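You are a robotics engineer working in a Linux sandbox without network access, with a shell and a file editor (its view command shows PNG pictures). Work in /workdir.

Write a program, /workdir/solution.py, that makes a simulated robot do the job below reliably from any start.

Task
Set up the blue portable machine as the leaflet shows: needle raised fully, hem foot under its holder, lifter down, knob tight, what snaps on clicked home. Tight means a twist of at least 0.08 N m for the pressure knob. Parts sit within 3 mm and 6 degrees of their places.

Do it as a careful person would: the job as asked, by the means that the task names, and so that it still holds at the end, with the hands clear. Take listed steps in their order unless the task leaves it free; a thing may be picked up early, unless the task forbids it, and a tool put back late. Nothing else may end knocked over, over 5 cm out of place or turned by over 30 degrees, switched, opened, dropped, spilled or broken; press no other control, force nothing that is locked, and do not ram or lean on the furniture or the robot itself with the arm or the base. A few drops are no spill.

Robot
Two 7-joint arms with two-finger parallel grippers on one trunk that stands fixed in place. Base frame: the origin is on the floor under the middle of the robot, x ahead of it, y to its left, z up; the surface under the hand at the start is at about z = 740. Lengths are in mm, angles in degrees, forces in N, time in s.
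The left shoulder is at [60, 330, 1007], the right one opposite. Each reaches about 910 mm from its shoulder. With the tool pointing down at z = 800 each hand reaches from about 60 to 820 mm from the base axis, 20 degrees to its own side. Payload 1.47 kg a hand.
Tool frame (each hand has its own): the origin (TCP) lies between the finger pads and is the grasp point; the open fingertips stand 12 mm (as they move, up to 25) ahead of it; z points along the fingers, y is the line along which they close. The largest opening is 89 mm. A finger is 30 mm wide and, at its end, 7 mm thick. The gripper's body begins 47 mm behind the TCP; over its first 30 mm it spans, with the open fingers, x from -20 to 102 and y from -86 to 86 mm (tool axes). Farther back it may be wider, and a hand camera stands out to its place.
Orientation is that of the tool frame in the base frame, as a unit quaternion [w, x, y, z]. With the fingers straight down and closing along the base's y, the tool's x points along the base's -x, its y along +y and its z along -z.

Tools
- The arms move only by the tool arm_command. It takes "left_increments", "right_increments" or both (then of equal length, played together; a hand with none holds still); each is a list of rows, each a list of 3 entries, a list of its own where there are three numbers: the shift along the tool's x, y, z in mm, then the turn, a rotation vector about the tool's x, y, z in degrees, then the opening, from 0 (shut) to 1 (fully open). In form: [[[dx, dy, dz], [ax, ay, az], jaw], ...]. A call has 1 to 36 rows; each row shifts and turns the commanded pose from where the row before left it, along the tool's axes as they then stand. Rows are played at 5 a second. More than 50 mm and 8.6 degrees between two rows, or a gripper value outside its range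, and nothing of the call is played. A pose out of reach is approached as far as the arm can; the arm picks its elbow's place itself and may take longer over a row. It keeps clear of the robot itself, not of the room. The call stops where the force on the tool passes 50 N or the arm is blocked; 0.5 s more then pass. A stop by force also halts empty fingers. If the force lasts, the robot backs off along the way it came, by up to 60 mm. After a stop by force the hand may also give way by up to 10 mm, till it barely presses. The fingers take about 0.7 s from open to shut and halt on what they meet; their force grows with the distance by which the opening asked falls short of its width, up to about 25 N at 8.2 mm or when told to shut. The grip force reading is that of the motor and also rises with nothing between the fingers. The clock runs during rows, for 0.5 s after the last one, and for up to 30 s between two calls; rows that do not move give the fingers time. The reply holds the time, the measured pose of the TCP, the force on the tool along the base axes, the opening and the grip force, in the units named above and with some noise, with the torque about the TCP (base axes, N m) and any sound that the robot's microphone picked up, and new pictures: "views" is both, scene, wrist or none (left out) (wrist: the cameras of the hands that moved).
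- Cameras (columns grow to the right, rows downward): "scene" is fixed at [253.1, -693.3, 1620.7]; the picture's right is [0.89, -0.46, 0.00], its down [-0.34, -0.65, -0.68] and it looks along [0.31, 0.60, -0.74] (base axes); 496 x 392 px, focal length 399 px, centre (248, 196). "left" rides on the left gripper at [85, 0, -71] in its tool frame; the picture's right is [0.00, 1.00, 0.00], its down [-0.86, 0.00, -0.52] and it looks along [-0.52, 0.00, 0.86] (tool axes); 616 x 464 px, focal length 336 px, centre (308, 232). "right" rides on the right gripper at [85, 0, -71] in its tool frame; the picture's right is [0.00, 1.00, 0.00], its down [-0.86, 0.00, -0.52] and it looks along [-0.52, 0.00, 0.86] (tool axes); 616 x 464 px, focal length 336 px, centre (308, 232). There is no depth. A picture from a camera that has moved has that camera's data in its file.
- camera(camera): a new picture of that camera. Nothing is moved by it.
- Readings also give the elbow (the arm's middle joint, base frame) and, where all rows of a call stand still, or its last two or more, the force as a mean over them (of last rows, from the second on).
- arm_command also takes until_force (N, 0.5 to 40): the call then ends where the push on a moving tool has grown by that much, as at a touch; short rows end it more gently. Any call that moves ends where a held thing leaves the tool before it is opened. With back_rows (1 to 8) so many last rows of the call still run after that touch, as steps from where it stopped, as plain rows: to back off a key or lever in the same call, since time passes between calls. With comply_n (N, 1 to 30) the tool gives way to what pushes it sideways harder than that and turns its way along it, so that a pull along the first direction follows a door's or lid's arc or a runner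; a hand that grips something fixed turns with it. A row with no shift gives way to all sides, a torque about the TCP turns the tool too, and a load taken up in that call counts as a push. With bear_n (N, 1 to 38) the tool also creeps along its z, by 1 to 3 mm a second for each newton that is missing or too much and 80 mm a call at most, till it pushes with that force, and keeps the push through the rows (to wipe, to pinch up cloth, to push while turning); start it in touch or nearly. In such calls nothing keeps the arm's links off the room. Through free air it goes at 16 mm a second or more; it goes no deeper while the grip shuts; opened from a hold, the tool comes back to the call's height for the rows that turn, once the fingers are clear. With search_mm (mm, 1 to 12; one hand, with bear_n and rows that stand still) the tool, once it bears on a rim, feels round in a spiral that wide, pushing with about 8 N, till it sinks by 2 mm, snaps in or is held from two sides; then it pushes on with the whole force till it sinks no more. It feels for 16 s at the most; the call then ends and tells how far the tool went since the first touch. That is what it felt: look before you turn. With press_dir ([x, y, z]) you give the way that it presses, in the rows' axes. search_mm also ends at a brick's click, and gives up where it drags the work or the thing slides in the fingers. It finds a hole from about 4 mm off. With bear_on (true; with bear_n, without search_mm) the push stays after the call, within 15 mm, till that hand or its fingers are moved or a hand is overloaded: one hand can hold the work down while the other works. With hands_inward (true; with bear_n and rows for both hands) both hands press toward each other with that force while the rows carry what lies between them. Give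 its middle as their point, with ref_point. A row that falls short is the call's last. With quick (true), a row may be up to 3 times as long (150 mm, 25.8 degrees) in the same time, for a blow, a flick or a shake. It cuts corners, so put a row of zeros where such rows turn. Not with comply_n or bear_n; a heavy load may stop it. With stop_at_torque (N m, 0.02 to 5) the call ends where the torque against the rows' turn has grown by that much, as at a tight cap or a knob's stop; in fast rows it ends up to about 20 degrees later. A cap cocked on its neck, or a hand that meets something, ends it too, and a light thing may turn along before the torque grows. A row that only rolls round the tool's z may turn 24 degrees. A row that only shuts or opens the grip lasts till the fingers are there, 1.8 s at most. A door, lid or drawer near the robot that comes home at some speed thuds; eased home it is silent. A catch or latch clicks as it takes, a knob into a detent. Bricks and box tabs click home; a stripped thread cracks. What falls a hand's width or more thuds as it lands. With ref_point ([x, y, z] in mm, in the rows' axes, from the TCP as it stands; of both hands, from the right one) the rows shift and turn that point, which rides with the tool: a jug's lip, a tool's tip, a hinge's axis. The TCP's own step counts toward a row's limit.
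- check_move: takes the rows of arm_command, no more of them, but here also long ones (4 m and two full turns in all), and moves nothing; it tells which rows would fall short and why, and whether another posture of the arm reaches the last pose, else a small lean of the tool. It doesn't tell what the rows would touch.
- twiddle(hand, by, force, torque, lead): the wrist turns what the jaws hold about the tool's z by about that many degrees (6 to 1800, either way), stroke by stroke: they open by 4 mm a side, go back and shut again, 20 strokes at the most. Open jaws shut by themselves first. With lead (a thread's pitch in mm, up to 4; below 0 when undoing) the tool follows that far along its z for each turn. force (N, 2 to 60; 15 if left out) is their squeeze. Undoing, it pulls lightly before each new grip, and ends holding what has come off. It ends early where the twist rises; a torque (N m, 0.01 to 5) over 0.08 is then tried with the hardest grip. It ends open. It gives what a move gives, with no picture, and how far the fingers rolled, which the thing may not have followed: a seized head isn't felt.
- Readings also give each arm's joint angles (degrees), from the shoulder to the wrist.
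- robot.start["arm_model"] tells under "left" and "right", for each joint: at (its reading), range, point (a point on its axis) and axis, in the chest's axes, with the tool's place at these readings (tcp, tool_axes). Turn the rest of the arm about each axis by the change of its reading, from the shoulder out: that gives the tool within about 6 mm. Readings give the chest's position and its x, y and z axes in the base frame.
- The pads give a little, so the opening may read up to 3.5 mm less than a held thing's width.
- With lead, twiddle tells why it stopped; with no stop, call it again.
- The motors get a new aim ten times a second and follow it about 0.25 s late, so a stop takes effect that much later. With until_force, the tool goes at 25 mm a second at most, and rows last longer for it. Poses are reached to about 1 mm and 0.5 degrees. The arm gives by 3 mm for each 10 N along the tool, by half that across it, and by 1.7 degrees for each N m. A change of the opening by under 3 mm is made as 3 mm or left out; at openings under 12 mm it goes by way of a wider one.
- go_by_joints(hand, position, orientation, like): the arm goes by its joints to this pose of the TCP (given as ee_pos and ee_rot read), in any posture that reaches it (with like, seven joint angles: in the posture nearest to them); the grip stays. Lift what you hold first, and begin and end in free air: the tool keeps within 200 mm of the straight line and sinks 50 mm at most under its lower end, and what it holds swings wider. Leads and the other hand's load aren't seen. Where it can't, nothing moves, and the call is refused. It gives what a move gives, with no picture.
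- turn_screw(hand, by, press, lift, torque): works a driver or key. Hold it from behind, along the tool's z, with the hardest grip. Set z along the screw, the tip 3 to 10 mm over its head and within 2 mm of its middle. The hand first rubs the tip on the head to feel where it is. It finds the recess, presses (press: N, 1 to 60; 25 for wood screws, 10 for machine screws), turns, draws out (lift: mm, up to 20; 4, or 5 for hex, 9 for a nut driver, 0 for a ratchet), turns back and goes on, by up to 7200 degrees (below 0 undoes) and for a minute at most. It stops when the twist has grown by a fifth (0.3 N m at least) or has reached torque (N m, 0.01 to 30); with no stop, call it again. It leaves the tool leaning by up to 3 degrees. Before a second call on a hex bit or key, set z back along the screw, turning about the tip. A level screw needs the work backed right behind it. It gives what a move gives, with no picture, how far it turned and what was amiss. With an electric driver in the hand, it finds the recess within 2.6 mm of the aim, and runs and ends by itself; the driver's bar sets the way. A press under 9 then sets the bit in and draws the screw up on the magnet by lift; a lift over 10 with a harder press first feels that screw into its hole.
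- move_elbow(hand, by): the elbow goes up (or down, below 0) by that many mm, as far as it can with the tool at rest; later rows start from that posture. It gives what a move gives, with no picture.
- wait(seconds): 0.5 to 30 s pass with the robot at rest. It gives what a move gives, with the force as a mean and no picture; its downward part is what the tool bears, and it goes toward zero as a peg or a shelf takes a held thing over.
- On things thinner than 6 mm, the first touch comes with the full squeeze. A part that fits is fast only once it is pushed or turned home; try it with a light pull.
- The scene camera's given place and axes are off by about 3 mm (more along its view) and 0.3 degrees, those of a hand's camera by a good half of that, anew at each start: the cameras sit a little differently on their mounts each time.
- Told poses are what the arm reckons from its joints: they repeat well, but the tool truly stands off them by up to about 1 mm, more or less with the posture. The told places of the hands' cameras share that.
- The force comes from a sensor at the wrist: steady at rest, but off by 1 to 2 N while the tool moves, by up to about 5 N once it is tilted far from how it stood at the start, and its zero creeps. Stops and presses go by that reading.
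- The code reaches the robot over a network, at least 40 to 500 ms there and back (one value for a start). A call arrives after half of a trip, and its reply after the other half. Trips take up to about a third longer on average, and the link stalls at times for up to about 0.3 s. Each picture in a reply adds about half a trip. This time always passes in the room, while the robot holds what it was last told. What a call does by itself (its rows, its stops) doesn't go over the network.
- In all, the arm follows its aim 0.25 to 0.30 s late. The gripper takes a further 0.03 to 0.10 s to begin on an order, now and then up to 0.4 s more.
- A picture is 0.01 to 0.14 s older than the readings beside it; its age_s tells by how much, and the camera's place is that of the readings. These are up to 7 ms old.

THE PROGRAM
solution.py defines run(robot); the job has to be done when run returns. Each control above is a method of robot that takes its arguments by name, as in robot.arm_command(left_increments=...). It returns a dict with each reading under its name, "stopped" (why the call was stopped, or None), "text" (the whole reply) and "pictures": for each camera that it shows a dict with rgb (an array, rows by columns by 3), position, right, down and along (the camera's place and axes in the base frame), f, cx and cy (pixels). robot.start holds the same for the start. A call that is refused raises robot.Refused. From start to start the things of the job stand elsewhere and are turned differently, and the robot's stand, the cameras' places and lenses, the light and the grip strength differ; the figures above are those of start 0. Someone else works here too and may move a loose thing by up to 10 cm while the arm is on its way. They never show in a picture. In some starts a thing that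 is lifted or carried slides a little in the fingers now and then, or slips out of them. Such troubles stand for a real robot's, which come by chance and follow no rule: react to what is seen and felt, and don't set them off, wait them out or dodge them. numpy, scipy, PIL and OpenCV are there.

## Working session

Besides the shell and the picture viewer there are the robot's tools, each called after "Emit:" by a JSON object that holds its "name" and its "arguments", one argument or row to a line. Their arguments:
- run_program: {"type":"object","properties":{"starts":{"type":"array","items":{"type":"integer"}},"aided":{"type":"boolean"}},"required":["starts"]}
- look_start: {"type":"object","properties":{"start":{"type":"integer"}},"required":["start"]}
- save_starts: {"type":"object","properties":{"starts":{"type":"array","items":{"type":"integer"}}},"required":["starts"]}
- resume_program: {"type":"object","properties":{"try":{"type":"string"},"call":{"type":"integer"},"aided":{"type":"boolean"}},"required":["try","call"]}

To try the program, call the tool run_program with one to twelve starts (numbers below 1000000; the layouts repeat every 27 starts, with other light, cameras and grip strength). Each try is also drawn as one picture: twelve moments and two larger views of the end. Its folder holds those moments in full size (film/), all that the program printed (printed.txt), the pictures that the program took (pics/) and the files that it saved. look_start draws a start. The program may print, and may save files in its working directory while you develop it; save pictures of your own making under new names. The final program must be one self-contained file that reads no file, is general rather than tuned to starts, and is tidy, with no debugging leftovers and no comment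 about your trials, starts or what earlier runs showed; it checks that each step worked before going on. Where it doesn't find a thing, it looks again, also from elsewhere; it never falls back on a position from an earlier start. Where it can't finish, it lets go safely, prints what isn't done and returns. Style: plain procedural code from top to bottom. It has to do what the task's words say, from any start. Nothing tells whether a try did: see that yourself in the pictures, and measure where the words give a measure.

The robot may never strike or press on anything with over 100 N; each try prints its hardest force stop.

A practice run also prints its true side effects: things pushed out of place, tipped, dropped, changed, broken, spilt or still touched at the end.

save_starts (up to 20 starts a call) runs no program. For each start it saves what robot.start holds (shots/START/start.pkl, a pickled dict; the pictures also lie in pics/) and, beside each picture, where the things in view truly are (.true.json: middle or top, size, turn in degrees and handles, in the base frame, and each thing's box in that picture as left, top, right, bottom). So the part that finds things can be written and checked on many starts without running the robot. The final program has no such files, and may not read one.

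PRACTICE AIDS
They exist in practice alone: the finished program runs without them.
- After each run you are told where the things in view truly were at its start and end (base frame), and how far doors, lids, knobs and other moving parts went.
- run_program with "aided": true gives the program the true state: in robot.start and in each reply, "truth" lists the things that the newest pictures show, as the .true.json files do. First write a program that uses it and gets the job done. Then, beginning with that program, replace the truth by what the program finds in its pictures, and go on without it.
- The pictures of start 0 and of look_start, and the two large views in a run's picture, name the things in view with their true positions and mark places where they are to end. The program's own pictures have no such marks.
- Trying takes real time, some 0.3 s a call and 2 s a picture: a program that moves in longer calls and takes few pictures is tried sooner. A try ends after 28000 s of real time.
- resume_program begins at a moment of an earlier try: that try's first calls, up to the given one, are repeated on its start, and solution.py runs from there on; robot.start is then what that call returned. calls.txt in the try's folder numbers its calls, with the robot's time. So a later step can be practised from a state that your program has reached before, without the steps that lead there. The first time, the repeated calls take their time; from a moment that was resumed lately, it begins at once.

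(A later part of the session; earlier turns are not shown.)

```bash
cd /workdir && cat src/h_find.py src/i_look.py src/g_parts.py
```

```text
# ---------------------------------------------------------------- finding things

SURE = 0.55


def likeness(tones, colours):
    """How well tones (red and blue over green, and brightness, as logarithms) match any of the named colours, 0 to 1."""
    ranges = [np.reshape(COLOURS[colour], (2, 3)) for colour in colours.split()]
    return np.max([np.exp(-np.sum(((tones - middle) / spread) ** 4, -1)) for middle, spread in ranges], 0)


def coloured(pic, points, colour, unseen=0.0):
    """The share of those points in view that have the colour; it tends to unseen where few of them are in view."""
    seen = shows(pic, points)
    missing = max(0, 0.3 * len(seen) - seen.sum())
    return (np.sum(likeness(sample(pic['tone'], project(pic, points)), colour) * seen) + unseen * missing) / (seen.sum() + missing)


def glitter(pic, T):
    """How busy with mirror images a foot at T is in the calmest of its thirds, 0 to 1."""
    points = np.array([[(x + k, y, 2) for k in range(8) for y in np.linspace(*span, 10)]
                       for x, span in ((-10, (-2, 4)), (0, (-5, 6)), (9, (-5, 6)))])
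    shades = [sample(pic['tone'], project(pic, at(T, points + 1.5 * d)))[..., 2] for d in (X, -X, Y, -Y)]
    return np.mean(np.tanh(np.ptp(shades, axis=0) / 0.4) * shows(pic, at(T, points)), 1).min()


def colour_match(pic, kind, T, deck):
    """How well the colours on a part at T, and on the table around it as far as that shows, are what they should be."""
    if deck and kind == 'foot':
        return np.clip(3.3 * glitter(pic, T) - 1.3, 0, 1)
    patches = [(at(T, p[:, :3]), colour) for p, colour in PARTS[kind]['patches'] if not (deck and 'wood' in colour)]
    return np.prod([min(1.0, 0.1 + 1.4 * coloured(pic, p, colour, 0.5 * ('wood' in colour))) for p, colour in patches])


def in_sight(points, eye, shape):
    """Which points the round bodies of a part do not hide from the eye; all in the part's frame."""
    sight, seen = eye - points, np.ones(len(points), bool)
    for r, low, high in shape['drums']:
        for z in np.linspace(low, high, 4 + int(high - low) // 3):
            s = (z - points[:, 2]) / sight[:, 2]
            seen &= (s < 1e-3) | (np.linalg.norm(points[:, :2] + s[:, None] * sight[:, :2], axis=1) > r + 0.2)
    return seen


def edges_seen(shape, T, pic):
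    """The edges of a thing at pose T that the thing itself does not hide from the camera."""
    model, eye = shape['edges'], at(inv(T), pic['T'][:3, 3])
    p = model[:, :3]
    seen = in_sight(p, eye, shape)
    if not p[:, 2].all():
        wall = np.sum(np.cross(model[:, 3:], Z) * (eye - p), 1) > 0
        seen = np.where(p[:, 2] == 0, wall, ~wall | (p[:, 2] != shape['level']))
    return model[seen]


def fit_part(pics, shape, T, spread, reaches=(4, 2.5, 1.5)):
    """The pose near T that fits the pictures, and how well; spread is in the part's axes, mm and degrees."""
    models = [edges_seen(shape, T, pic) for pic in pics]
    x, share = fit_edges(pics, lambda x: [placed(T @ nudge(x), m) for m in models], spread, reaches)
    return T @ nudge(x), share


def spots(pic, edges, z, yaws, centre, half):
    """The level poses (at height z, within half of centre) at which most of these edges lie on the picture's."""
    cell = max(0.5, np.linalg.norm(vec(*centre[:2], z) - pic['T'][:3, 3]) / pic['f'], np.abs(edges[:, :2]).max() / 45)
    n = int(np.linalg.norm(edges[:, :2], axis=1).max() / cell) + 3
    k = np.arange(-int(half / cell) - n, int(half / cell) + n + 1) * cell
    grid = np.stack(np.broadcast_arrays(centre[0] + k[:, None], centre[1] + k[None, :], z), -1)
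    image = np.log(cv2.GaussianBlur(sample(pic['soft'], project(pic, grid)), (0, 0), 0.8) + 20)
    gx, gy = np.gradient(image, axis=(0, 1))
    weight = cv2.erode(shows(pic, grid).astype(np.uint8), np.ones((3, 3), np.uint8)) / (np.sum(gx ** 2 + gy ** 2, -1) + 0.004)
    field = [(f * weight).astype(np.float32) for f in (np.sum(gy ** 2 - gx ** 2, -1), -2 * np.sum(gx * gy, -1))]
    best, turned = np.full(weight.shape, -1.0), np.zeros(weight.shape)
    for yaw in yaws:
        e = placed(flat(0, 0, 0, yaw), edges)
        kernels = np.zeros((2, 2 * n + 1, 2 * n + 1), np.float32)
        i, j = (np.round(e[:, :2] / cell).astype(int) + n).T
        for kernel, value in zip(kernels, (e[:, 3] ** 2 - e[:, 4] ** 2, 2 * e[:, 3] * e[:, 4])):
            np.add.at(kernel, (i, j), value / len(e))
        score = sum(cv2.filter2D(f, -1, kernel, borderType=cv2.BORDER_CONSTANT) for f, kernel in zip(field, kernels))
        turned[score > best] = yaw
        best = np.maximum(best, score)
    i, j = np.nonzero((best >= cv2.dilate(best, np.ones((7, 7), np.uint8))) & (best > 0.12))
    return [flat(*grid[i[m], j[m]], turned[i[m], j[m]]) for m in np.argsort(-best[i, j])[:80]]


def flips(kind):
    return (0, 180) if kind in ('cover', 'extension') else (0,)


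def on_deck(T, deck):
    """Whether T lies within the deck's bounds, and not on the feed slots, which look much like a foot."""
    x, y, _ = at(inv(S['machine']), T[:3, 3])
    return DECKS[deck][0] < x < DECKS[deck][1] and DECKS[deck][2] < y < DECKS[deck][3] and not (deck == BED and np.hypot(x - 46, y) < 13)


def candidates(pic, kind, centre, half, deck):
    """Where a part of this kind may stand in the picture, as pairs of score and pose."""
    shape, out = PARTS[kind], []
    main = shape['edges'][np.abs(shape['edges'][:, 2] - shape['level']) < 1.9]
    lean = 8 if kind == 'cover' else 0.1
    places = spots(pic, main, TABLE + (deck or shape['stands'][0]) + shape['level'], shape['yaws'], centre, half)
    places = [P @ flat(0, 0, -shape['level'], yaw) for P in places if on_deck(P, deck) for yaw in flips(kind)]
    for T in [T for T in places if colour_match(pic, kind, T, deck) > 0.2][:8]:
        T, share = fit_part([pic], shape, T, (3, 3, 1 if deck else 5, lean, lean, 0.01 if kind in ROUND else 5), (5, 3, 2, 1.5))
        support = edge_support(pic, placed(T, edges_seen(shape, T, pic)))
        out.append((np.sqrt(support * share) * colour_match(pic, kind, T, deck) * (0.8 if kind == 'knob' else 1), T))
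    return out


def radius(kind):
    return PARTS[kind]['size'][:2].max()


def apart(A, B):
    return np.linalg.norm(A[:2, 3] - B[:2, 3])


def thread(pic, kind, T):
    """How red and how yellow the side of a bobbin or reel is, where it faces the camera."""
    r, _, height = PARTS[kind]['size']
    toward = np.degrees(np.arctan2(*(pic['T'][:2, 3] - T[:2, 3])[::-1]))
    points = np.vstack([arc(T[:3, 3] + k * height * Z, r - 1.2, 9, toward - 45, toward + 45)[:, :3] for k in (0.15, 0.3, 0.45)])
    return {colour: coloured(pic, points, colour) for colour in ('red', 'yellow')}


def masked(pic, T, boxes):
    """The picture with these boxes, given in the frame T, masked."""
    pic = dict(pic, hidden=pic['hidden'].copy())
    for box in boxes:
        corners = at(T, corners_of(*box))
        edges = np.linspace(corners[:, None], corners[None], 30).reshape(-1, 3)
        front = edges[at(inv(pic['T']), edges)[:, 2] > 15]
        if len(front):
            veil(pic, front)
    return pic


def in_the_open(pic, deck=0):
    """The picture with the leaflet masked, and all of the machine that stands higher than the deck."""
    for kind, T in S['fitted']:
        pic = masked(pic, S['machine'] @ T, [box for box in PARTS[kind]['boxes'] if T[2, 3] + box[5] > deck + 1])
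    return masked(masked(pic, S['machine'], [box for box in BODY if box[5] > deck]), S['machine'] @ LEAFLET[0], LEAFLET[1:])


def notice(pic, kinds, centre, half, deck=0):
    """Bring the list of loose things up to date with these kinds around the centre, on the table also the round ones; gives those seen."""
    pic, kinds, found, kept = in_the_open(pic, deck), sorted({*kinds, *([] if deck else ROUND)}), [], []
    seen = [(score, kind, T) for kind in kinds for score, T in candidates(pic, kind, centre, half, deck)]
    for score, kind, T in sorted(seen, key=lambda c: -c[0]):
        if score > 0.42 and all(apart(T, t['T']) > 0.7 * max(radius(kind), radius(t['kind'])) for t in found):
            found.append(dict(kind=kind, T=T, deck=deck, score=score, checked=False, **thread(pic, kind, T)))
    for old in S['things']:
        same = [t for t in found if t['kind'] == old['kind'] and apart(t['T'], old['T']) < 12]
        for t in same:
            t.update(red=max(t['red'], old['red']), yellow=max(t['yellow'], old['yellow']), checked=old['checked'])
        near = np.linalg.norm(old['T'][:3, 3] - pic['T'][:3, 3]) < (260 if old['score'] > SURE else 480)
        near = near and old['deck'] == deck and np.abs(old['T'][:2, 3] - centre[:2]).max() < half
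        gone = near and old['kind'] in kinds and shows(pic, at(old['T'], PARTS[old['kind']]['edges'][:, :3])).mean() > 0.8
        if not same and not gone:
            kept.append(old)
    S['things'] = found + kept
    for t in [] if deck else found:
        spot = vec(*t['T'][:2, 3], TABLE)
        if coloured(pic, spot + ring(radius(t['kind']) + 8, 0)[:, :3], 'wood') < 0.3 and all(np.linalg.norm(spot - p) > 30 for p in S['trays']):
            S['trays'].append(spot)
    return found


def seen_at(pic, shape, T, z):
    """The level pose at height z that looks like T in the picture."""
    top = on_level(pic, project(pic, at(T, shape['level'] * Z)), z + shape['level'])
    return flat(*top[:2], z, yaw_of(T))


def locate(pics, kind, T, deck):
    """The exact pose of a loose part near T, from pictures taken close by, and how well it fits."""
    shape, pics, floor = PARTS[kind], [in_the_open(pic, deck) for pic in pics], TABLE + deck
    twist = 0.01 if kind in ROUND else 4
    if kind == 'cover':
        level = [seen_at(pics[0], shape, T, floor + z) for z in (0, 6, 12)]
        guesses = level + [level[1] @ nudge(vec(0, 0, 2, a, b, 0)) for a, b in ((12, 0), (-12, 0), (0, 16), (0, -16))]
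        fits = [fit_part(pics, shape, G @ flat(0, 0, 0, yaw), (4, 4, 6, 10, 10, 4), (8, 5, 3, 1.5)) for G in guesses for yaw in (0, 180)]
        T, share = max(fits, key=lambda fit: fit[1])
        if T[2, 2] < np.cos(np.radians(3)) or T[2, 3] > floor + 3:
            return T, share
    T, share = fit_part(pics, shape, flat(*T[:3, 3], yaw_of(T)), (3, 3, 5, 0.01, 0.01, twist), (7, 4, 2.5, 1.5))
    around = arc(vec(*T[:2, 3], TABLE), radius(kind) + 8, 40)[:, :3]
    stands = [0] if deck or max(coloured(pic, around, 'wood') for pic in pics) > 0.7 else shape['stands']
    fits = [fit_part(pics, shape, seen_at(pics[0], shape, T, floor + z), (3, 3, 0.01, 0.01, 0.01, twist)) for z in stands]
    Q, best = fits[np.argmax([fit[1] - (0.1 if len(pics) > 1 else 0.4) * k for k, fit in enumerate(fits)])]
    return (T, share) if len(pics) > 1 and share > best + 0.1 and abs(T[2, 3] - Q[2, 3]) > 4 else (Q, best)


def machine_in(pic):
    """The middle of the largest blue patch, and the machine's pose if its top shows whole; None for what is not seen."""
    mask = cv2.morphologyEx((likeness(pic['tone'], 'blue') > 0.4).astype(np.uint8), cv2.MORPH_OPEN, np.ones((5, 5), np.uint8))
    count, labels, stats, _ = cv2.connectedComponentsWithStats(mask)
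    large = [k for k in range(1, count) if stats[k, 4] > 1500]
    if not large:
        return None, None
    points = on_level(pic, np.argwhere(np.isin(labels, large))[::7, ::-1], TABLE + TOP)[:, :2]
    (x, y), (a, b), yaw = cv2.minAreaRect(points.astype(np.float32))
    if not 255 < max(a, b) < 330:
        return vec(x, y), None
    M = flat(x, y, TABLE, (yaw + 90 * (a > b) + 90) % 180 - 90) @ flat(min(a, b) / 2 - 92.3, 108, 0)
    edges = np.vstack([TOP_LINES, STUD_EDGES, WINDER_EDGES, *SOCKET_EDGES.values()])
    guesses = [M @ flat(dx, dy, 0, dyaw) for dx in range(-9, 10, 3) for dy in range(-15, 16, 3) for dyaw in (-2, 0, 2)]
    M = guesses[np.argmax(edge_support(pic, np.array([placed(G, edges) for G in guesses]), 2.0))]
    x, share = fit_edges([pic], lambda x: [placed(M @ flat(*x), edges)], (4, 4, 0.01, 2), (6, 4, 2.5, 1.5))
    return points.mean(0), M @ flat(*x) if share > 0.45 else None


# ---------------------------------------------------------------- looking around

AROUND = [(-40, 270, 340), (0, -390, 340), (-190, -20, 340), (200, 0, 470), (200, -260, 470),
          (-210, 270, 340), (-210, -320, 340), (60, 400, 340), (130, -480, 340), (-120, -560, 340)]
ON_MACHINE = [(10, 10, 210, BED), (10, -140, 230, BED), (55, -50, 230, TOP), (55, -170, 230, TOP), (30, 75, 230, 12)]


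def bearing(hand, point):
    return np.degrees(np.arctan2(*(point - SHOULDER[hand])[1::-1]))


def ahead(T):
    """The level direction in which a leaning tool points."""
    return unit((T[:3, 0] + T[:3, 2]) * (1, 1, 0))


def view_pose(target, distance, R):
    """The tool's pose, with these axes, at which its camera looks at the target from that distance."""
    camera = pose(R=R) @ MOUNT
    return pose(target - camera[:3, 2] * distance - camera[:3, 3], R)


def look_at(target, distance, leans=(31, 40), hands=HANDS):
    options = [dict(hand=hand, way=[view_pose(target, distance + more, aim(heading, lean))], width=WIDEST,
                    cost=0.5 * abs(heading) + more + 3 * abs(lean - leans[0]) + 0.1 * np.linalg.norm(target - SHOULDER[hand]))
               for hand in hands for lean in leans for heading in range(-75, 76, 15) for more in (0, 70)]
    hand = begin_at(options, 'a place to look from')['hand']
    if not S[hand]['held'] and S[hand]['jaw'] < WIDEST:
        jaws(hand, WIDEST)
    return look(hand)


def calibrate(hand):
    for shift in (0 * X, -50 * X, 60 * Z, 80 * X):
        go(hand, shifted(here(hand), shift))
        pic = look(hand)
        mount = mount_error(pic)
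        if mount is not None:
            S[hand].update(mount=mount, cast=colour_cast(pic))
            return
    raise Trouble('the %s camera does not show its own fingers clearly' % hand)


def begin(robot):
    S.update(robot=robot, clicks=0, setbacks=0, machine=None, room=None, things=[], trays=[], fitted=[], placed=[], lost=None, sore=[], views=[])
    for hand in HANDS:
        S[hand] = dict(jaw=WIDEST, held=None, way=None, mount=np.zeros(6), cast=np.zeros(3))
    note(robot.start)
    for hand in HANDS:
        S[hand]['rest'] = S[hand]['joints']
    for hand in HANDS:
        rest = pose((440, 0.95 * SHOULDER[hand][1], 1130), aim(0, 31))
        S[hand]['rest'] = best_posture(hand, [rest], obstacles())[0]
        park(hand)
        calibrate(hand)
        park(hand)


def find_machine():
    """Look down on the table till the machine's top shows whole; gives that picture."""
    for y in (30, 250, -250):
        target = vec(590, y, TABLE)
        for distance in (500, 540, 470):
            pic = look_at(target, distance)
            middle, M = machine_in(pic)
            if M is not None:
                S.update(machine=M, room=M if S['room'] is None else S['room'])
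                return pic
            if middle is None:
                break
            target = vec(middle[0] - 30, middle[1], TABLE)
    raise Trouble('the blue machine is not to be seen')


def glance(target, distance, leans, kinds, reach, deck):
    """Note the loose things of these kinds within reach of a target; gives the picture, or None if there is no way to take it."""
    try:
        pic = look_at(target, distance, leans)
    except Trouble as trouble:
        print('A view is left out:', trouble)
        return None
    notice(pic, kinds, target, reach, deck)
    return pic


def survey(x, y, distance, deck=0, kinds=PARTS):
    """Look for loose things around a point of the machine's frame."""
    leans = (52, 60) if deck == BED else (40, 31, 48) if x > 150 else (31, 40)
    return glance(at(S['machine'], (x, y, deck)), distance, leans, kinds if deck else PARTS, 230, deck)


def thread_of(thing):
    return max(('red', 'yellow'), key=thing.get) if max(thing['red'], thing['yellow']) > 0.15 else None


def seek(step):
    """The known things that may be the step's part; till there is one, looks around, first where a part was last lost."""
    views = [(*view, 0) for view in AROUND] + ON_MACHINE
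    if S['lost'] is not None:
        views = sorted(views + [(*S['lost'][:2], 300, 0)], key=lambda view: np.linalg.norm(S['lost'][:2] - view[:2]))
    views += [(x + 40, y + 50, distance - 60, 0) for x, y, distance in AROUND]
    while True:
        things = [thing for thing in S['things'] if thing['kind'] == step['kind']]
        fitting = [thing for thing in things if thread_of(thing) == step.get('thread', thread_of(thing))]
        unsure = [thing for thing in things if not (thread_of(thing) or thing['checked'])]
        if any(thing['score'] > SURE or len(views) <= len(AROUND) for thing in fitting):
            return fitting
        if unsure:
            unsure[0]['checked'] = True
            glance(unsure[0]['T'][:3, 3], 200, (62, 0), [step['kind']], 130, unsure[0]['deck'])
        elif views:
            survey(*views.pop(0), [step['kind']])
        else:
            raise Trouble('the %s is not to be seen' % step['name'])


def find_marks(pic, centre, least=0.4):
    """Correct the machine's pose by what the picture shows of it around a point of its frame."""
    M = flat(*S['machine'][:2, 3], TABLE, yaw_of(S['machine']))
    eye, marks = at(inv(M), pic['T'][:3, 3]), MARKS
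    for kind, T in S['fitted']:
        if kind == 'cover':
            marks = marks[np.any(np.abs(marks[:, :2]) > (25, 37), 1) | (marks[:, 2] > TOP - 1)]
        marks = marks[in_sight(at(inv(T), marks[:, :3]), at(inv(T), eye), PARTS[kind])]
        marks = np.vstack([marks, placed(T, edges_seen(PARTS[kind], M @ T, pic))])
    marks = marks[np.all(np.abs(marks[:, :3] - centre) < (75, 75, 90), 1)]
    if centre[2] < TOP - 20:
        pic = masked(pic, M, BODY[:1])
        marks = marks[(marks[:, 2] > 25) | (centre[1] > 45)]

    def model(x):
        return placed(M @ pose(centre) @ flat(*x) @ pose(-centre), marks)

    grid = [vec(x, y, 0, 0) for x in np.arange(-6, 6.1, 0.75) for y in np.arange(-6, 6.1, 0.75)]
    support = edge_support(pic, np.array([model(x) for x in grid])) - 0.006 * np.linalg.norm(grid, axis=1)
    x, share = fit_edges([pic], lambda x: [model(x)], (3, 3, 0.6, 0.4), (3, 2, 1.5), grid[np.argmax(support)])
    if share < least:
        raise Moved('the machine does not show where it stood')
    S['machine'] = M @ pose(centre) @ flat(*x) @ pose(-centre)
    return x, share


# ---------------------------------------------------------------- what the parts look like
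# Each part's frame lies on its underside, turned as the machine's frame when the part is in its place.
# edges: what shows from above; level: the height of the main ones; drums: (radius, from, to) of round bodies;
# patches: points on and around the part with the colours that they may have; size: half length, half width, height;
# stands: the heights over the table at which the part may stand in its tray.

COLOURS = dict(white=(0.07, -0.13, 0.65, 0.17, 0.17, 0.55), pale=(0.09, -0.15, 0.5, 0.17, 0.19, 0.6),
               grey=(0.05, -0.09, -0.25, 0.13, 0.15, 0.65), dark=(0.08, -0.14, -0.8, 0.22, 0.22, 0.9),
               dim=(0, -0.1, -1.2, 0.8, 0.8, 1.7), metal=(0.08, -0.12, 0.4, 0.25, 0.28, 1.1),
               green=(-0.6, -0.58, -0.5, 0.35, 0.3, 0.8), mint=(-0.36, -0.15, -0.3, 0.28, 0.15, 1.1),
               blue=(-0.27, 0.14, 0.0, 0.24, 0.16, 1.0), wood=(0.3, -0.41, -0.3, 0.16, 0.18, 1.0),
               red=(1.1, -0.1, -0.5, 0.6, 0.4, 1.3), yellow=(0.3, -1.3, -0.3, 0.3, 0.65, 1.3))


def ring(r, z):
    return arc(vec(0, 0, z), r, int(12 + 2.4 * r))


def round_part(rims, drums, patches, tray, stands=(4,)):
    size = np.max(drums, 0)[[0, 0, 2]]
    patches = [(ring(r, z), colour) for r, z, colour in patches] + [(ring(size[0] + 6, 0), tray + ' wood')]
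    return dict(edges=np.vstack([ring(*rim) for rim in rims]), level=rims[0][1], drums=drums, patches=patches,
                size=size, boxes=[(-r, r, -r, r, low, high) for r, low, high in drums], stands=stands, yaws=[0])


def flat_part(edges, level, patches, boxes, stands, yaws):
    return dict(edges=np.vstack(edges), level=level, drums=[], patches=patches,
                size=np.max(boxes, 0)[1::2], boxes=boxes, stands=stands, yaws=yaws)


RIB = -22.9
FOOT_OUTLINE = [(17.6, 7.9), (0, 8.2), (-5.2, 7.9), (-10.1, 6.5), (-12.5, 4.8), (-12.4, 1.4), (-17.6, 1.4), (-17.7, -2.6),
                (-11, -2.8), (-3.4, -3.6), (-1.2, -6.4), (17.6, -6.6)]
FOOT_BARS = np.array([(-2.2, y, 1.2) for y in (-2, -1, 0, 1, 2)] + [(18.4, y, 1.9) for y in (-5.5, -4.5, 5, 6, 7)])
PARTS = {
    'case': round_part([(16.15, 13), (12.25, 13)], [(16.15, 0, 13)], [(14, 13, 'dark')], 'mint'),
    'bobbin': round_part([(10.3, 11.5), (2.85, 11.5)], [(10.3, 0, 11.5)], [(6.8, 11.5, 'white'), (0.6, 11.5, 'dim')], 'mint'),
    'knob': round_part([(11, 16), (12.85, 13.8)], [(12.85, 0, 13.8), (11, 0, 16)], [(8, 16, 'metal'), (1, 16, 'metal')], 'mint'),
    'post': round_part([(7.9, 13), (2.55, 74.3)], [(7.9, 10, 13), (2.9, 0, 74)],
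                       [(5.5, 13, 'pale'), (0.5, 45, 'pale grey'), (0.5, 73, 'pale')], 'grey', (7,)),
    'felt': round_part([(14.9, 5), (3.3, 5)], [(14.9, 0, 5)], [(10, 5, 'green')], 'grey', (12, 4)),
    'reel': round_part([(15, 42), (4.3, 42)], [(15, 0, 42)], [(12, 42, 'white'), (7, 42, 'white')], 'grey'),
    'cap': round_part([(15.6, 4), (6.9, 14), (3, 14)], [(15.6, 0, 4), (6.9, 0, 14)], [(12, 4, 'dark'), (5, 14, 'dark')], 'grey'),
    'foot': flat_part(
        [outline([(x, y, 1.2) for x, y in FOOT_OUTLINE], 1.2), line((19, -6.3, 2.6), (19, 7.7, 2.6), 12), rectangle(-3.2, -1.1, -3.3, 3.4, 1.2, 1)], 1.2,
        [(rectangle(2, 15, -3, 6, 2), 'metal'), (line((-5, -1, 2), (-15, -0.5, 2)), 'metal')]
        + [(line(a, b), 'mint wood') for a, b in (((-18, 13, 0), (22, 13, 0)), ((-18, -11, 0), (22, -11, 0)), ((24, -8, 2), (24, 10, 2)))],
        [(-18, 19, -6.6, 8, 0, 5)], (16, 4), range(0, 360, 8)),
    'cover': flat_part(
        [rectangle(-24.3, 24.3, -36.5, 36.5, z) for z in (3, 0)] + [rectangle(-12.6, 12.6, RIB - 2.6, RIB + 2.6, 12, 2)], 3,
        [(rectangle(-19, 19, -12, 31, 3), 'grey'), (rectangle(-20, 20, -33, -14, 3), 'grey')]
        + [(side, 'mint wood') for side in np.array_split(rectangle(-30, 30, -42, 42, 2), 4)],
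        [(-24.3, 24.3, -36.5, 36.5, 0, 3), (-12.6, 12.6, RIB - 2.6, RIB + 2.6, 3, 12)], (0,), range(0, 180, 6)),
    'extension': flat_part(
        [line((-64.4, -28.3, 49.3), (64.4, -28.3, 49.3), 36), line((-45.4, 28.3, 49.3), (45.4, 28.3, 49.3), 26)]
        + [line((x, -28.3, 49.3), (x, 9.3, 49.3), 12) for x in (-64.4, 64.4)]
        + [arc(vec(x, 9.3, 49.3), 19, 9, a, a + 90) for x, a in ((45.4, 0), (-45.4, 90))], 49.3,
        [(rectangle(-55, 55, -20, 18, 50, 8), 'white'), (rectangle(-30, 30, -5, 5, 50, 8), 'white'),
         (rectangle(-80, 80, -44, 44, 25, 8), 'mint wood')],
        [(-65, 65, -28.5, 28.5, 0, 50)], (0,), range(0, 180, 4)),
}
PARTS['post']['held'] = dict(edges=np.vstack([ring(2.55, 74.3), arc(13 * Z, 7.9, 140), arc(13 * Z, 2.5, 20)]), drums=[(2.2, 13, 74)])
ROUND = [kind for kind in PARTS if PARTS[kind]['drums']]
```

```bash
cd /workdir && cat src/k_place.py src/m_job.py
```

```text
# ---------------------------------------------------------------- putting parts in place

def seat_way(step, T):
    """The poses from which the tool looks at a seat, stands over it, and is at it."""
    above = shifted(T, step['rise'] * Z)
    return [shifted(above, step['up'] * Z - step['back'] * ahead(T)), above, T]


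def seat_options(step, hand, grip):
    seat, options = S['machine'] @ step['seat'] @ flat(0, step['slide'], 0), []
    straight = bearing(hand, seat[:3, 3]) - yaw_of(seat)
    for yaw in straight + np.arange(-60, 61, 10) if step['free'] else [0]:
        T = seat @ flat(0, 0, 0, yaw) @ grip['G']
        way = seat_way(step, T) + [swung(T, seat[:3, 3], Z, a) for a in step['swings']]
        options.append(dict(hand=hand, way=way, width=grip['width'] + 7, yaw=yaw, cost=0.4 * abs(yaw - straight) * step['free']))
    return options


def line_up(hand, step):
    """Bring the held part near its seat and measure both in one picture; gives the part's pose when it is there."""
    plan = begin_at(seat_options(step, hand, S[hand]['held']), 'the place of the ' + step['name'], False)
    find_marks(measure_held(hand, look(hand)), step['seat'][:3, 3])
    step.update(plan=plan, grip=S[hand]['held']['grip'], clicks=S['clicks'])
    return S['machine'] @ step['seat'] @ flat(0, step['slide'], 0, plan['yaw'])


def height_over(hand, P):
    """How high the held part is over the pose P."""
    return (here(hand) @ inv(S[hand]['held']['G']))[2, 3] - P[2, 3]


def push_home(hand, T, direction, force):
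    """Push along a direction with this force, going no farther beyond T than the arm gives under it."""
    feel(hand, shifted(here(hand), ((T[:3, 3] - here(hand)[:3, 3]) @ direction + 3 + 0.5 * force) * direction), force, step=1.5)


def gauge(hand, step, P):
    """Learn by touch how low the held part hangs, by standing it on the machine's top before its seat P."""
    held, start = S[hand]['held'], here(hand)
    spot = shifted(P, (TOP - step['seat'][2, 3]) * Z - 21 * S['machine'][:3, 0])
    T = spot @ held['G']
    go(hand, shifted(T, (start[2, 3] - T[2, 3]) * Z))
    if feel(hand, shifted(T, -(sunk(held) + 2) * Z), 3, step=2):
        held['G'] = shifted(held['G'], height_over(hand, spot) * Z)
    go(hand, shifted(spot @ held['G'], step['rise'] * Z), shifted(P @ held['G'], step['rise'] * Z), step=8)


def silent(step):
    """Whether a part that snaps on has not done so yet."""
    return step['snaps'] and S['clicks'] == step['clicks']


def put_on(hand, step):
    """Lower the held part to its seat, feeling for the way in if it lands on a rim; push it home and leave it there."""
    P, held = line_up(hand, step), S[hand]['held']
    go(hand, shifted(P @ held['G'], step['rise'] * Z), rest=1)
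    measure_held(hand, look(hand))
    if step['topples'] and (sunk(held) > 2.5 or S['setbacks']):
        gauge(hand, step, P)
    T = P @ held['G']
    go(hand, shifted(T, step['rise'] * Z), step=8)
    if not feel(hand, shifted(T, (step['entry'] + 3) * Z), 6):
        settle(hand, shifted(T, (step['entry'] + 3) * Z))
    S['placed'] = [(step['kind'], step['seat'] @ flat(0, step['slide'], 0))]
    for tries_left in (2, 1, 0):
        feel(hand, shifted(here(hand), (-step['past'] - sunk(held) - height_over(hand, P)) * Z), 6)
        if height_over(hand, P) < step['stuck'] or (step['snaps'] and not silent(step)):
            break
        if not tries_left:
            raise Trouble('the %s does not go in' % step['name'])
        feel_round(hand)
    for k, force in enumerate(step['push']):
        if not k or silent(step):
            push_home(hand, shifted(T, -sunk(held) * Z), -Z, force)
    if step['topples'] and silent(step):
        raise Trouble('the %s does not click' % step['name'])
    let_go(hand, step['rise'] - height_over(hand, P) + sunk(held))
    go(hand, seat_way(step, T)[0])


def look_at_seat(step):
    """Gives the hand that left a part at its seat, and its picture of that place."""
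    hand = step['plan']['hand']
    options = [o for o in seat_options(step, hand, step['grip']) if abs(o['yaw'] - step['plan']['yaw']) < 6]
    begin_at(options, 'the place of the ' + step['name'], False)
    if S[hand]['jaw'] < step['grip']['width']:
        jaws(hand, WIDEST)
    return hand, masked(look(hand), S['machine'], BODY[:int(step['seat'][2, 3] < 100)])


def inspect(step):
    """Look at a part that was left at its seat; gives the hand that did, and the part's pose in the seat's frame."""
    hand, pic = look_at_seat(step)
    kind, seat = step['kind'], S['machine'] @ step['seat']
    spread = (1, 1.5, 2, 1, 1, 0.01 if kind in ROUND else 3)
    guesses = {(0, 0), (0, min(step['stuck'], 11) / 2), (0, min(step['stuck'], 11)), (step['slide'] / 2, 0), (step['slide'], 0)}
    fits = [fit_part([pic], PARTS[kind], seat @ flat(0, y, z), spread, (6, 4, 2.5, 1.5)) for y, z in guesses]
    Q, share = max(fits, key=lambda fit: fit[1] - 0.02 * abs(fit[0][2, 3] - seat[2, 3]))
    if share < 0.4:
        S['placed'] = []
        raise Moved('the %s does not show in its place' % step['name'])
    if apart(seat, Q) > 1.5:
        with contextlib.suppress(Moved):
            find_marks(masked(pic, Q, PARTS[kind]['boxes']), step['seat'][:3, 3])
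    S['placed'] = [(kind, inv(S['machine']) @ Q)]
    return hand, inv(S['machine'] @ step['seat']) @ Q


def note_fitted(step, D):
    """Accept a part whose pose in its seat's frame is D, if that is near enough."""
    if np.linalg.norm(D[:2, 3]) > 2.8 or abs(D[2, 3]) > 3.5 or (step['kind'] not in ROUND and abs(yaw_of(D)) > 5):
        raise Moved('the %s is not quite in its place' % step['name'])
    S['fitted'].append((step['kind'], step['seat'] @ flat(D[0, 3], D[1, 3], 0)))
    S['placed'] = []


def press_on(hand, step, force):
    """Press with the fingertips on the part at its seat."""
    gap, height = step['press']
    way = seat_way(step, corner_at(at(S['machine'] @ step['seat'], (0, 0, height - 1)), here(hand)[:3, :3], gap))
    S[hand]['jaw'], S[hand]['way'] = gap, way
    go(hand, way[0], way[1], step=12)
    feel(hand, way[2], 5, step=5)
    push_home(hand, way[2], -Z, force)
    go(hand, way[1], step=8)
    S[hand]['jaw'] = step['grip']['width'] + 7
    go(hand, seat_way(step, S['machine'] @ step['seat'] @ flat(0, 0, 0, step['plan']['yaw']) @ step['grip']['G'])[0])


def see_home(step):
    """Check a part at its seat, and press on it if it stands high or has not clicked as it should."""
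    hand, D = inspect(step)
    for force in (28, 36):
        if step['press'] and (silent(step) or D[2, 3] > 3) and np.linalg.norm(D[:2, 3]) < 4:
            press_on(hand, step, force if step['snaps'] else 10)
            hand, D = inspect(step)
    if silent(step):
        raise Trouble('the %s does not click' % step['name'])
    note_fitted(step, D)


def wrench(hand):
    """Force and torque on the tool, in its own axes."""
    return np.array([S[hand]['force'], S[hand]['torque']]) @ here(hand)[:3, :3]


def twist_on(hand, centre, idle):
    """The twist about the upright through centre that resists a clockwise turn; idle is the wrench of the open hand."""
    force, torque = (wrench(hand) - idle) @ here(hand)[:3, :3].T
    return (torque + np.cross(here(hand)[:3, 3] - centre, force) / 1000)[2]


def tighten(step):
    """Turn the knob on its stud, stroke by stroke, till two strokes in a row find it tight."""
    hand, D = inspect(step)
    half, width = step['swings'][0], step['grip']['width']
    P = S['machine'] @ step['seat'] @ flat(0, 0, 0, step['plan']['yaw'])
    middle, centre, high = P @ step['grip']['G'], P[:3, 3], np.clip(D[2, 3], 2, 8)
    way, angle, tight = seat_way(step, middle), 0, 0

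    def arc_to(end):
        return [shifted(swung(middle, centre, Z, a), high * Z) for a in np.linspace(angle, end, int(abs(end - angle) / 8) + 2)[1:]]

    S[hand]['jaw'] = width + 8
    go(hand, way[1], step=12)
    if feel(hand, shifted(middle, high * Z), 6):
        raise Trouble('the fingers met something on their way to the knob')
    for _ in range(45):
        go(hand, *arc_to(half), degrees=8.5, rest=2)
        angle, idle = half, wrench(hand)
        if abs(jaws(hand, 0) - width) > 4:
            raise Trouble('the knob is not between the fingers')
        held_back = glide(hand, *arc_to(-half), degrees=8.5, stop_at_torque=0.13)['stopped']
        for _ in range(5 if held_back else 0):
            glide(hand, swung(here(hand), centre, Z, -2), rest=3)
            if twist_on(hand, centre, idle) > 0.15:
                break
        tight = tight + 1 if held_back and twist_on(hand, centre, idle) > 0.12 else 0
        angle = wrap(yaw_of(here(hand) @ inv(middle)))
        high = max(2, high - (half - angle) / 450)
        jaws(hand, width + 8)
        if tight == 2:
            break
    lift(hand, step['rise'] - high, step=8)
    go(hand, way[1], way[0])
    if tight < 2:
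        raise Trouble('the knob does not get tight')
    note_fitted(step, inspect(step)[1])


def push_along(step):
    """Push the extension along its rail with the side of the left fingers till it is flush with the bed."""
    _, D = inspect(step)
    for force in (5, 8):
        if D[1, 3] < 1.5:
            break
        M, options = S['machine'], []
        side, left = at(M @ step['seat'], (10, 28.5, 16)), M[:3, 1]
        for lean in (0, 15, 30):
            for tilt in (20, 30, 40):
                T = corner_at(side, M[:3, :3] @ turn(X, -tilt) @ aim(0, lean), 0)
                clear = shifted(T, (D[1, 3] + 20) * left)
                options.append(dict(hand='left', way=[shifted(clear, 70 * Z), clear], T=T, width=0, cost=lean + abs(tilt - 30)))
        plan = begin_at(options, 'the side of the extension', False)
        jaws('left', 0)
        go('left', plan['way'][1], step=12)
        feel('left', plan['T'], force, step=2)
        go('left', *plan['way'][::-1], step=12)
        _, D = inspect(step)
    note_fitted(step, D)


def before_holder(hand, step, G):
    """Go to where the tool waits before the holder."""
    seat = S['machine'] @ step['seat']
    S[hand]['way'] = [here(hand), shifted(seat @ G, 7 * Z - 32 * seat[:3, 0])]
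    go(hand, S[hand]['way'][1], rest=1)


def reach_under(hand, T):
    """Slide the fingers along the needle plate to T, under the machine's head; at a touch, come back a little and get into line."""
    forward = S['machine'][:3, 0]
    go(hand, shifted(T, -12 * forward), step=8, rest=2)
    if feel(hand, T, 3, step=1.5):
        short = (T[:3, 3] - here(hand)[:3, 3]) @ forward
        if short > 3.5:
            raise Trouble('something is in the way under the holder')
        T = shifted(T, -(short + 0.7) * forward)
        glide(hand, T, rest=1)
    settle(hand, T, forward)


def slip_under(hand, step):
    """Slide the foot under its holder, toe to the front and heel raised so that the fingers clear the thumb screw, and leave it there."""
    line_up(hand, step)
    held, forward = S[hand]['held'], S['machine'][:3, 0]
    before_holder(hand, step, held['G'])
    find_marks(measure_held(hand, look(hand)), step['seat'][:3, 3])
    fingertips = at(held['G'], (-15, 0, tip_depth(held['width'])))
    S['placed'] = [('foot', step['seat'])]
    reach_under(hand, S['machine'] @ step['seat'] @ pose((-0.2, 0, max(2.4, 1.8 - fingertips[2])), turn(Y, -7)) @ held['G'])
    jaws(hand, held['width'] + 5)
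    S[hand]['held'] = None
    go(hand, shifted(here(hand), 3 * Z - 3 * forward), shifted(here(hand), 4 * Z - 15 * forward), S[hand]['way'][1], step=5)
    go(hand, S[hand]['way'][0])


def foot_offset(pic, seat):
    """The foot's pose in its seat's frame, sought on a grid by its outline, its two dark bars and its tone, warmer than the plate's."""
    plate = at(seat, [(x, y, 0) for x in range(6, 17, 2) for y in (-24, -20, -16, 16, 20, 24)])
    warm = np.clip((pic['tone'][..., 0] - np.median(sample(pic['tone'], project(pic, plate))[:, 0])) / 0.05, 0, 1)
    rim = outline([(x, y, 1.2) for x, y in FOOT_OUTLINE], 2)
    inner, core, outer = (rim[:, :3] + s * np.cross(Z, rim[:, 3:]) for s in (0.9, 2.5, -1.2))
    shifts = np.array([(x, y, 0) for x in np.arange(-14, 10.1, 0.5) for y in np.arange(-9, 9.1, 0.5)])
    moves, found = (shifts @ seat[:3, :3].T)[:, None], []
    for yaw in range(-30, 31, 2):
        P = seat @ flat(0, 0, 0, yaw)
        inside, outside = (sample(warm, project(pic, at(P, p) + moves)).mean(1) for p in (np.vstack([inner, core]), outer))
        bar, before, behind = (sample(pic['tone'], project(pic, at(P, FOOT_BARS + d * X) + moves))[..., 2] for d in (0, -1.8, 1.8))
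        score = edge_support(pic, placed(P, PARTS['foot']['edges']) + np.dstack([moves, 0 * moves]), 0.7)
        score += inside - outside + 0.4 * np.tanh((before + behind) / 2 - bar).mean(1) - 0.004 * abs(yaw)
        found.append((score.max(), (inside - outside)[score.argmax()], flat(*shifts[score.argmax()], yaw)))
    _, contrast, D = max(found, key=lambda f: f[0])
    if contrast < 0.39:
        S['placed'] = []
        raise Trouble('the foot does not show in its place')
    return D


def drag_foot(hand, step, D, shift):
    """Bear with the shut fingertips on the front of the foot, which lies at D, clear of the needle, and draw it along by shift."""
    seat = S['machine'] @ step['seat']
    G = corner_at(at(D, (min(-9, -10.5 - D[0, 3]), 0.5, 0)), aim(0, 78), 0)
    S[hand]['jaw'] = 0
    before_holder(hand, step, G)
    reach_under(hand, shifted(seat @ G, 7.5 * Z))
    feel(hand, shifted(here(hand), -8.5 * Z), 3, step=1.5)
    T = here(hand)
    glide(hand, T, T, shifted(T, seat[:3, :3] @ (shift + 0.4 * unit(shift))), step=3, rest=2, bear_n=3, press_dir=(-Z @ T[:3, :3]).tolist())
    glide(hand, shifted(here(hand), 9 * Z), step=3, rest=1)
    go(hand, shifted(here(hand), -15 * seat[:3, 0]), S[hand]['way'][0], step=10)


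def push_foot(hand, step, D):
    """Find the bed by touch before the foot, which lies short of its seat at D, and push it on by its toe with the shut fingertips."""
    seat = S['machine'] @ step['seat']
    G, forward = corner_at(vec(-19.5, D[1, 3] - 0.6, 0), aim(0, 75), 0), seat[:3, 0]
    start = shifted(seat @ G, (D[0, 3] - 4) * forward)
    S[hand]['jaw'] = 0
    before_holder(hand, step, G)
    go(hand, shifted(start, 7 * Z), step=8, rest=1)
    feel(hand, shifted(start, -3 * Z), 3, step=1.5)
    T = shifted(seat @ G, (here(hand)[2, 3] + 1.8 - start[2, 3]) * Z)
    glide(hand, shifted(T, (D[0, 3] - 4) * forward), rest=1)
    feel(hand, T, 4, step=1.5)
    go(hand, shifted(here(hand), 5 * Z - 10 * forward), S[hand]['way'][0], step=10)


def set_straight(step):
    """Check the foot under its holder and move it to its place while it lies off; if that does not help, draw it out to take it anew."""
    for tries_left in range(5, -1, -1):
        hand, pic = look_at_seat(step)
        find_marks(masked(pic, S['machine'] @ step['seat'], [(-24, 24, -11, 11, 0, 5)]), step['seat'][:3, 3], 0.25)
        D = foot_offset(pic, S['machine'] @ step['seat'])
        if abs(yaw_of(D)) > 7:
            break
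        if abs(D[0, 3] + 0.2) < 1.9 and abs(D[1, 3]) < 1.2:
            return note_fitted(step, flat(*D[:3, 3]))
        if tries_left and abs(D[1, 3]) < 1.2 and D[0, 3] < 0:
            push_foot(hand, step, D)
        elif tries_left:
            drag_foot(hand, step, D, -vec(max(0, D[0, 3]), D[1, 3], 0))
    drag_foot(hand, step, D, -(46 + D[0, 3]) * X)
    S.update(placed=[], lost=BED * Z)
    raise Trouble('the foot lay askew under its holder')
# ---------------------------------------------------------------- the job

TRIES = 9


def part_step(name, kind, seat, holds, entry, **more):
    """One part of the leaflet.

    seat: its place in the machine's frame; entry: how high over that it first meets the machine;
    stuck: from what height on it has not found its way in; past: how far beyond the seat the fingers may aim;
    rise, up, back: where the tool waits over the seat and looks from; push: the forces that it gets while still held;
    press: the opening and the height at which fingertips can press on it; topples: it may be let go only once it is fast;
    swings: angles by which the tool must be able to turn about the seat."""
    step = dict(name=name, kind=kind, seat=flat(*seat), holds=holds, other_holds=[], entry=entry, stuck=3.5, past=2.5,
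                rise=entry + 12, up=8, back=48, slide=0, free=seat[2] > TOP, swings=(), snaps=False, push=(), press=None,
                topples=False, place=put_on, finish=see_home)
    return {**step, **more}


def part_steps():
    """The parts in the leaflet's order."""
    def holds(width, height, *leans):
        return [hold(width, height, lean, cost=25 * k) for k, lean in enumerate(leans)]

    def on_post(side, z):
        return (*SOCKETS[side][:2], z)

    cover_holds = [hold(5.2, 4.4, lean, 0, RIB, yaw, range(-57, 58, 3), cost=abs(lean - 25))
                   for yaw in (0, 180) for lean in (10, 25, 38, 50, 56, 62)]
    cover_holds += [hold(25.2, 4.4, lean, 0, RIB, yaw + skew, cost=abs(lean - 25) + 3 * abs(skew) + 20)
                    for yaw in (90, -90) for skew in range(-27, 28, 9) for lean in (10, 25, 38, 52, 60)]
    extension_holds = {yaw: [hold(57, 26, lean, x, 0, yaw, (0, -10, 10), cost=abs(x) + abs(lean - 25))
                             for lean in (0, 25, 40, 55) for x in (0, -20, 20)] for yaw in (0, 180)}
    end_holds = [hold(57, 37, lean, x, 0, yaw, (0, -10, 10, -20, 20), cost=100 + abs(x))
                 for lean in (0, 3, 15, 40, 60) for x in (-46, -36, 36, 46) for yaw in (0, 180)]
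    foot_holds = [hold(12.5, -1.5, lean, 7, 0, yaw, range(-30, 31, 10), cost=lean) for yaw in (0, 180) for lean in (10, 25, 45, 60)]
    return [
        part_step('bobbin case', 'case', (0, 0, 38.5), holds(32.5, 7.5, 52), 6, rise=32, press=(24, 13)),
        part_step('wound bobbin', 'bobbin', (0, 0, 42.2), holds(20.8, 6.5, 52), 9.5, rise=28, stuck=7, past=-3.8, thread='red'),
        part_step('hook cover', 'cover', (0, 0, 58.5), [hold(5.2, 4.4, 52, 1, RIB)], 4, other_holds=cover_holds,
                  back=62, stuck=2.8, snaps=True, press=(0, 3)),
        part_step('bed extension', 'extension', (33, 71.5, 12), extension_holds[0], 7, other_holds=extension_holds[180] + end_holds,
                  rise=25, slide=17, back=70, up=35, finish=push_along),
        part_step('empty bobbin', 'bobbin', WINDER, holds(20.8, 1.2, 40, 52, 64), 17.5,
                  stuck=6, snaps=True, push=(25,), press=(8, 11.5), thread=None),
        part_step('pressure knob', 'knob', STUD, holds(26, 3, 27, 38), 15, stuck=10, swings=(45, -45), finish=tighten),
        *[part_step(side + ' spool post', 'post', on_post(side, 238.5), holds(6, 14, 42, 54), 8.5,
                    stuck=5.5, snaps=True, push=(25, 31, 37), press=(8, 13), topples=True) for side in HANDS],
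        *[part_step(side + ' felt', 'felt', on_post(side, 251.5), holds(29.5, -1.5, 40, 52), 62, stuck=25, press=(10, 5)) for side in HANDS],
        *[part_step(colour + ' reel', 'reel', on_post(side, 256.5), holds(30, 14, 40, 52), 57, stuck=25, press=(10, 42), thread=colour)
          for side, colour in zip(HANDS, ('red', 'yellow'))],
        *[part_step(side + ' spool cap', 'cap', on_post(side, 298.5), holds(14, 4.5, 40, 52), 15,
                    stuck=11, snaps=True, push=(18,), press=(16, 4)) for side in HANDS],
        part_step('hem foot', 'foot', (46.2, 0, BED), [hold(12.5, -1.5, lean, 2, cost=15 * abs(lean - 69)) for lean in (69, 67)], 0,
                  other_holds=foot_holds, rise=2, back=60, up=22, place=slip_under, finish=set_straight),
    ]


def fit(step):
    """Bring a part to its seat, unless it was last seen there, and make it fast."""
    if not S['placed'] or any(map(holding, HANDS)):
        S['placed'] = []
        step['place'](fetch(step), step)
    step['finish'](step)


def persist(action, *what):
    """Do something, trying again after trouble."""
    moved = False
    for S['setbacks'] in range(TRIES):
        try:
            if moved:
                find_machine()
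                moved = False
            return action(*what)
        except Trouble as trouble:
            for hand in HANDS:
                holding(hand)
                back_out(hand)
            if S['setbacks'] == TRIES - 1:
                raise
            print('Trying again:', trouble)
            moved = moved or isinstance(trouble, Moved)


def run(robot):
    *steps, foot = part_steps()
    todo = [(step['name'], fit, step) for step in steps] + [('needle', raise_needle), (foot['name'], fit, foot), ('lifter', lower_lifter)]
    try:
        begin(robot)
        notice(find_machine(), PARTS, S['machine'][:3, 3], 450)
        S['views'] = [survey(*view) for view in AROUND[2::-1]]
        while todo:
            persist(*todo[0][1:])
            todo.pop(0)
    except Trouble as trouble:
        print('Giving up: %s. Not done: %s.' % (trouble, ', '.join(job[0] for job in todo)))
    for hand in HANDS:
        try:
            if holding(hand):
                set_down(hand)
            park(hand)
        except Trouble as trouble:
            print('While clearing the hands:', trouble)
```

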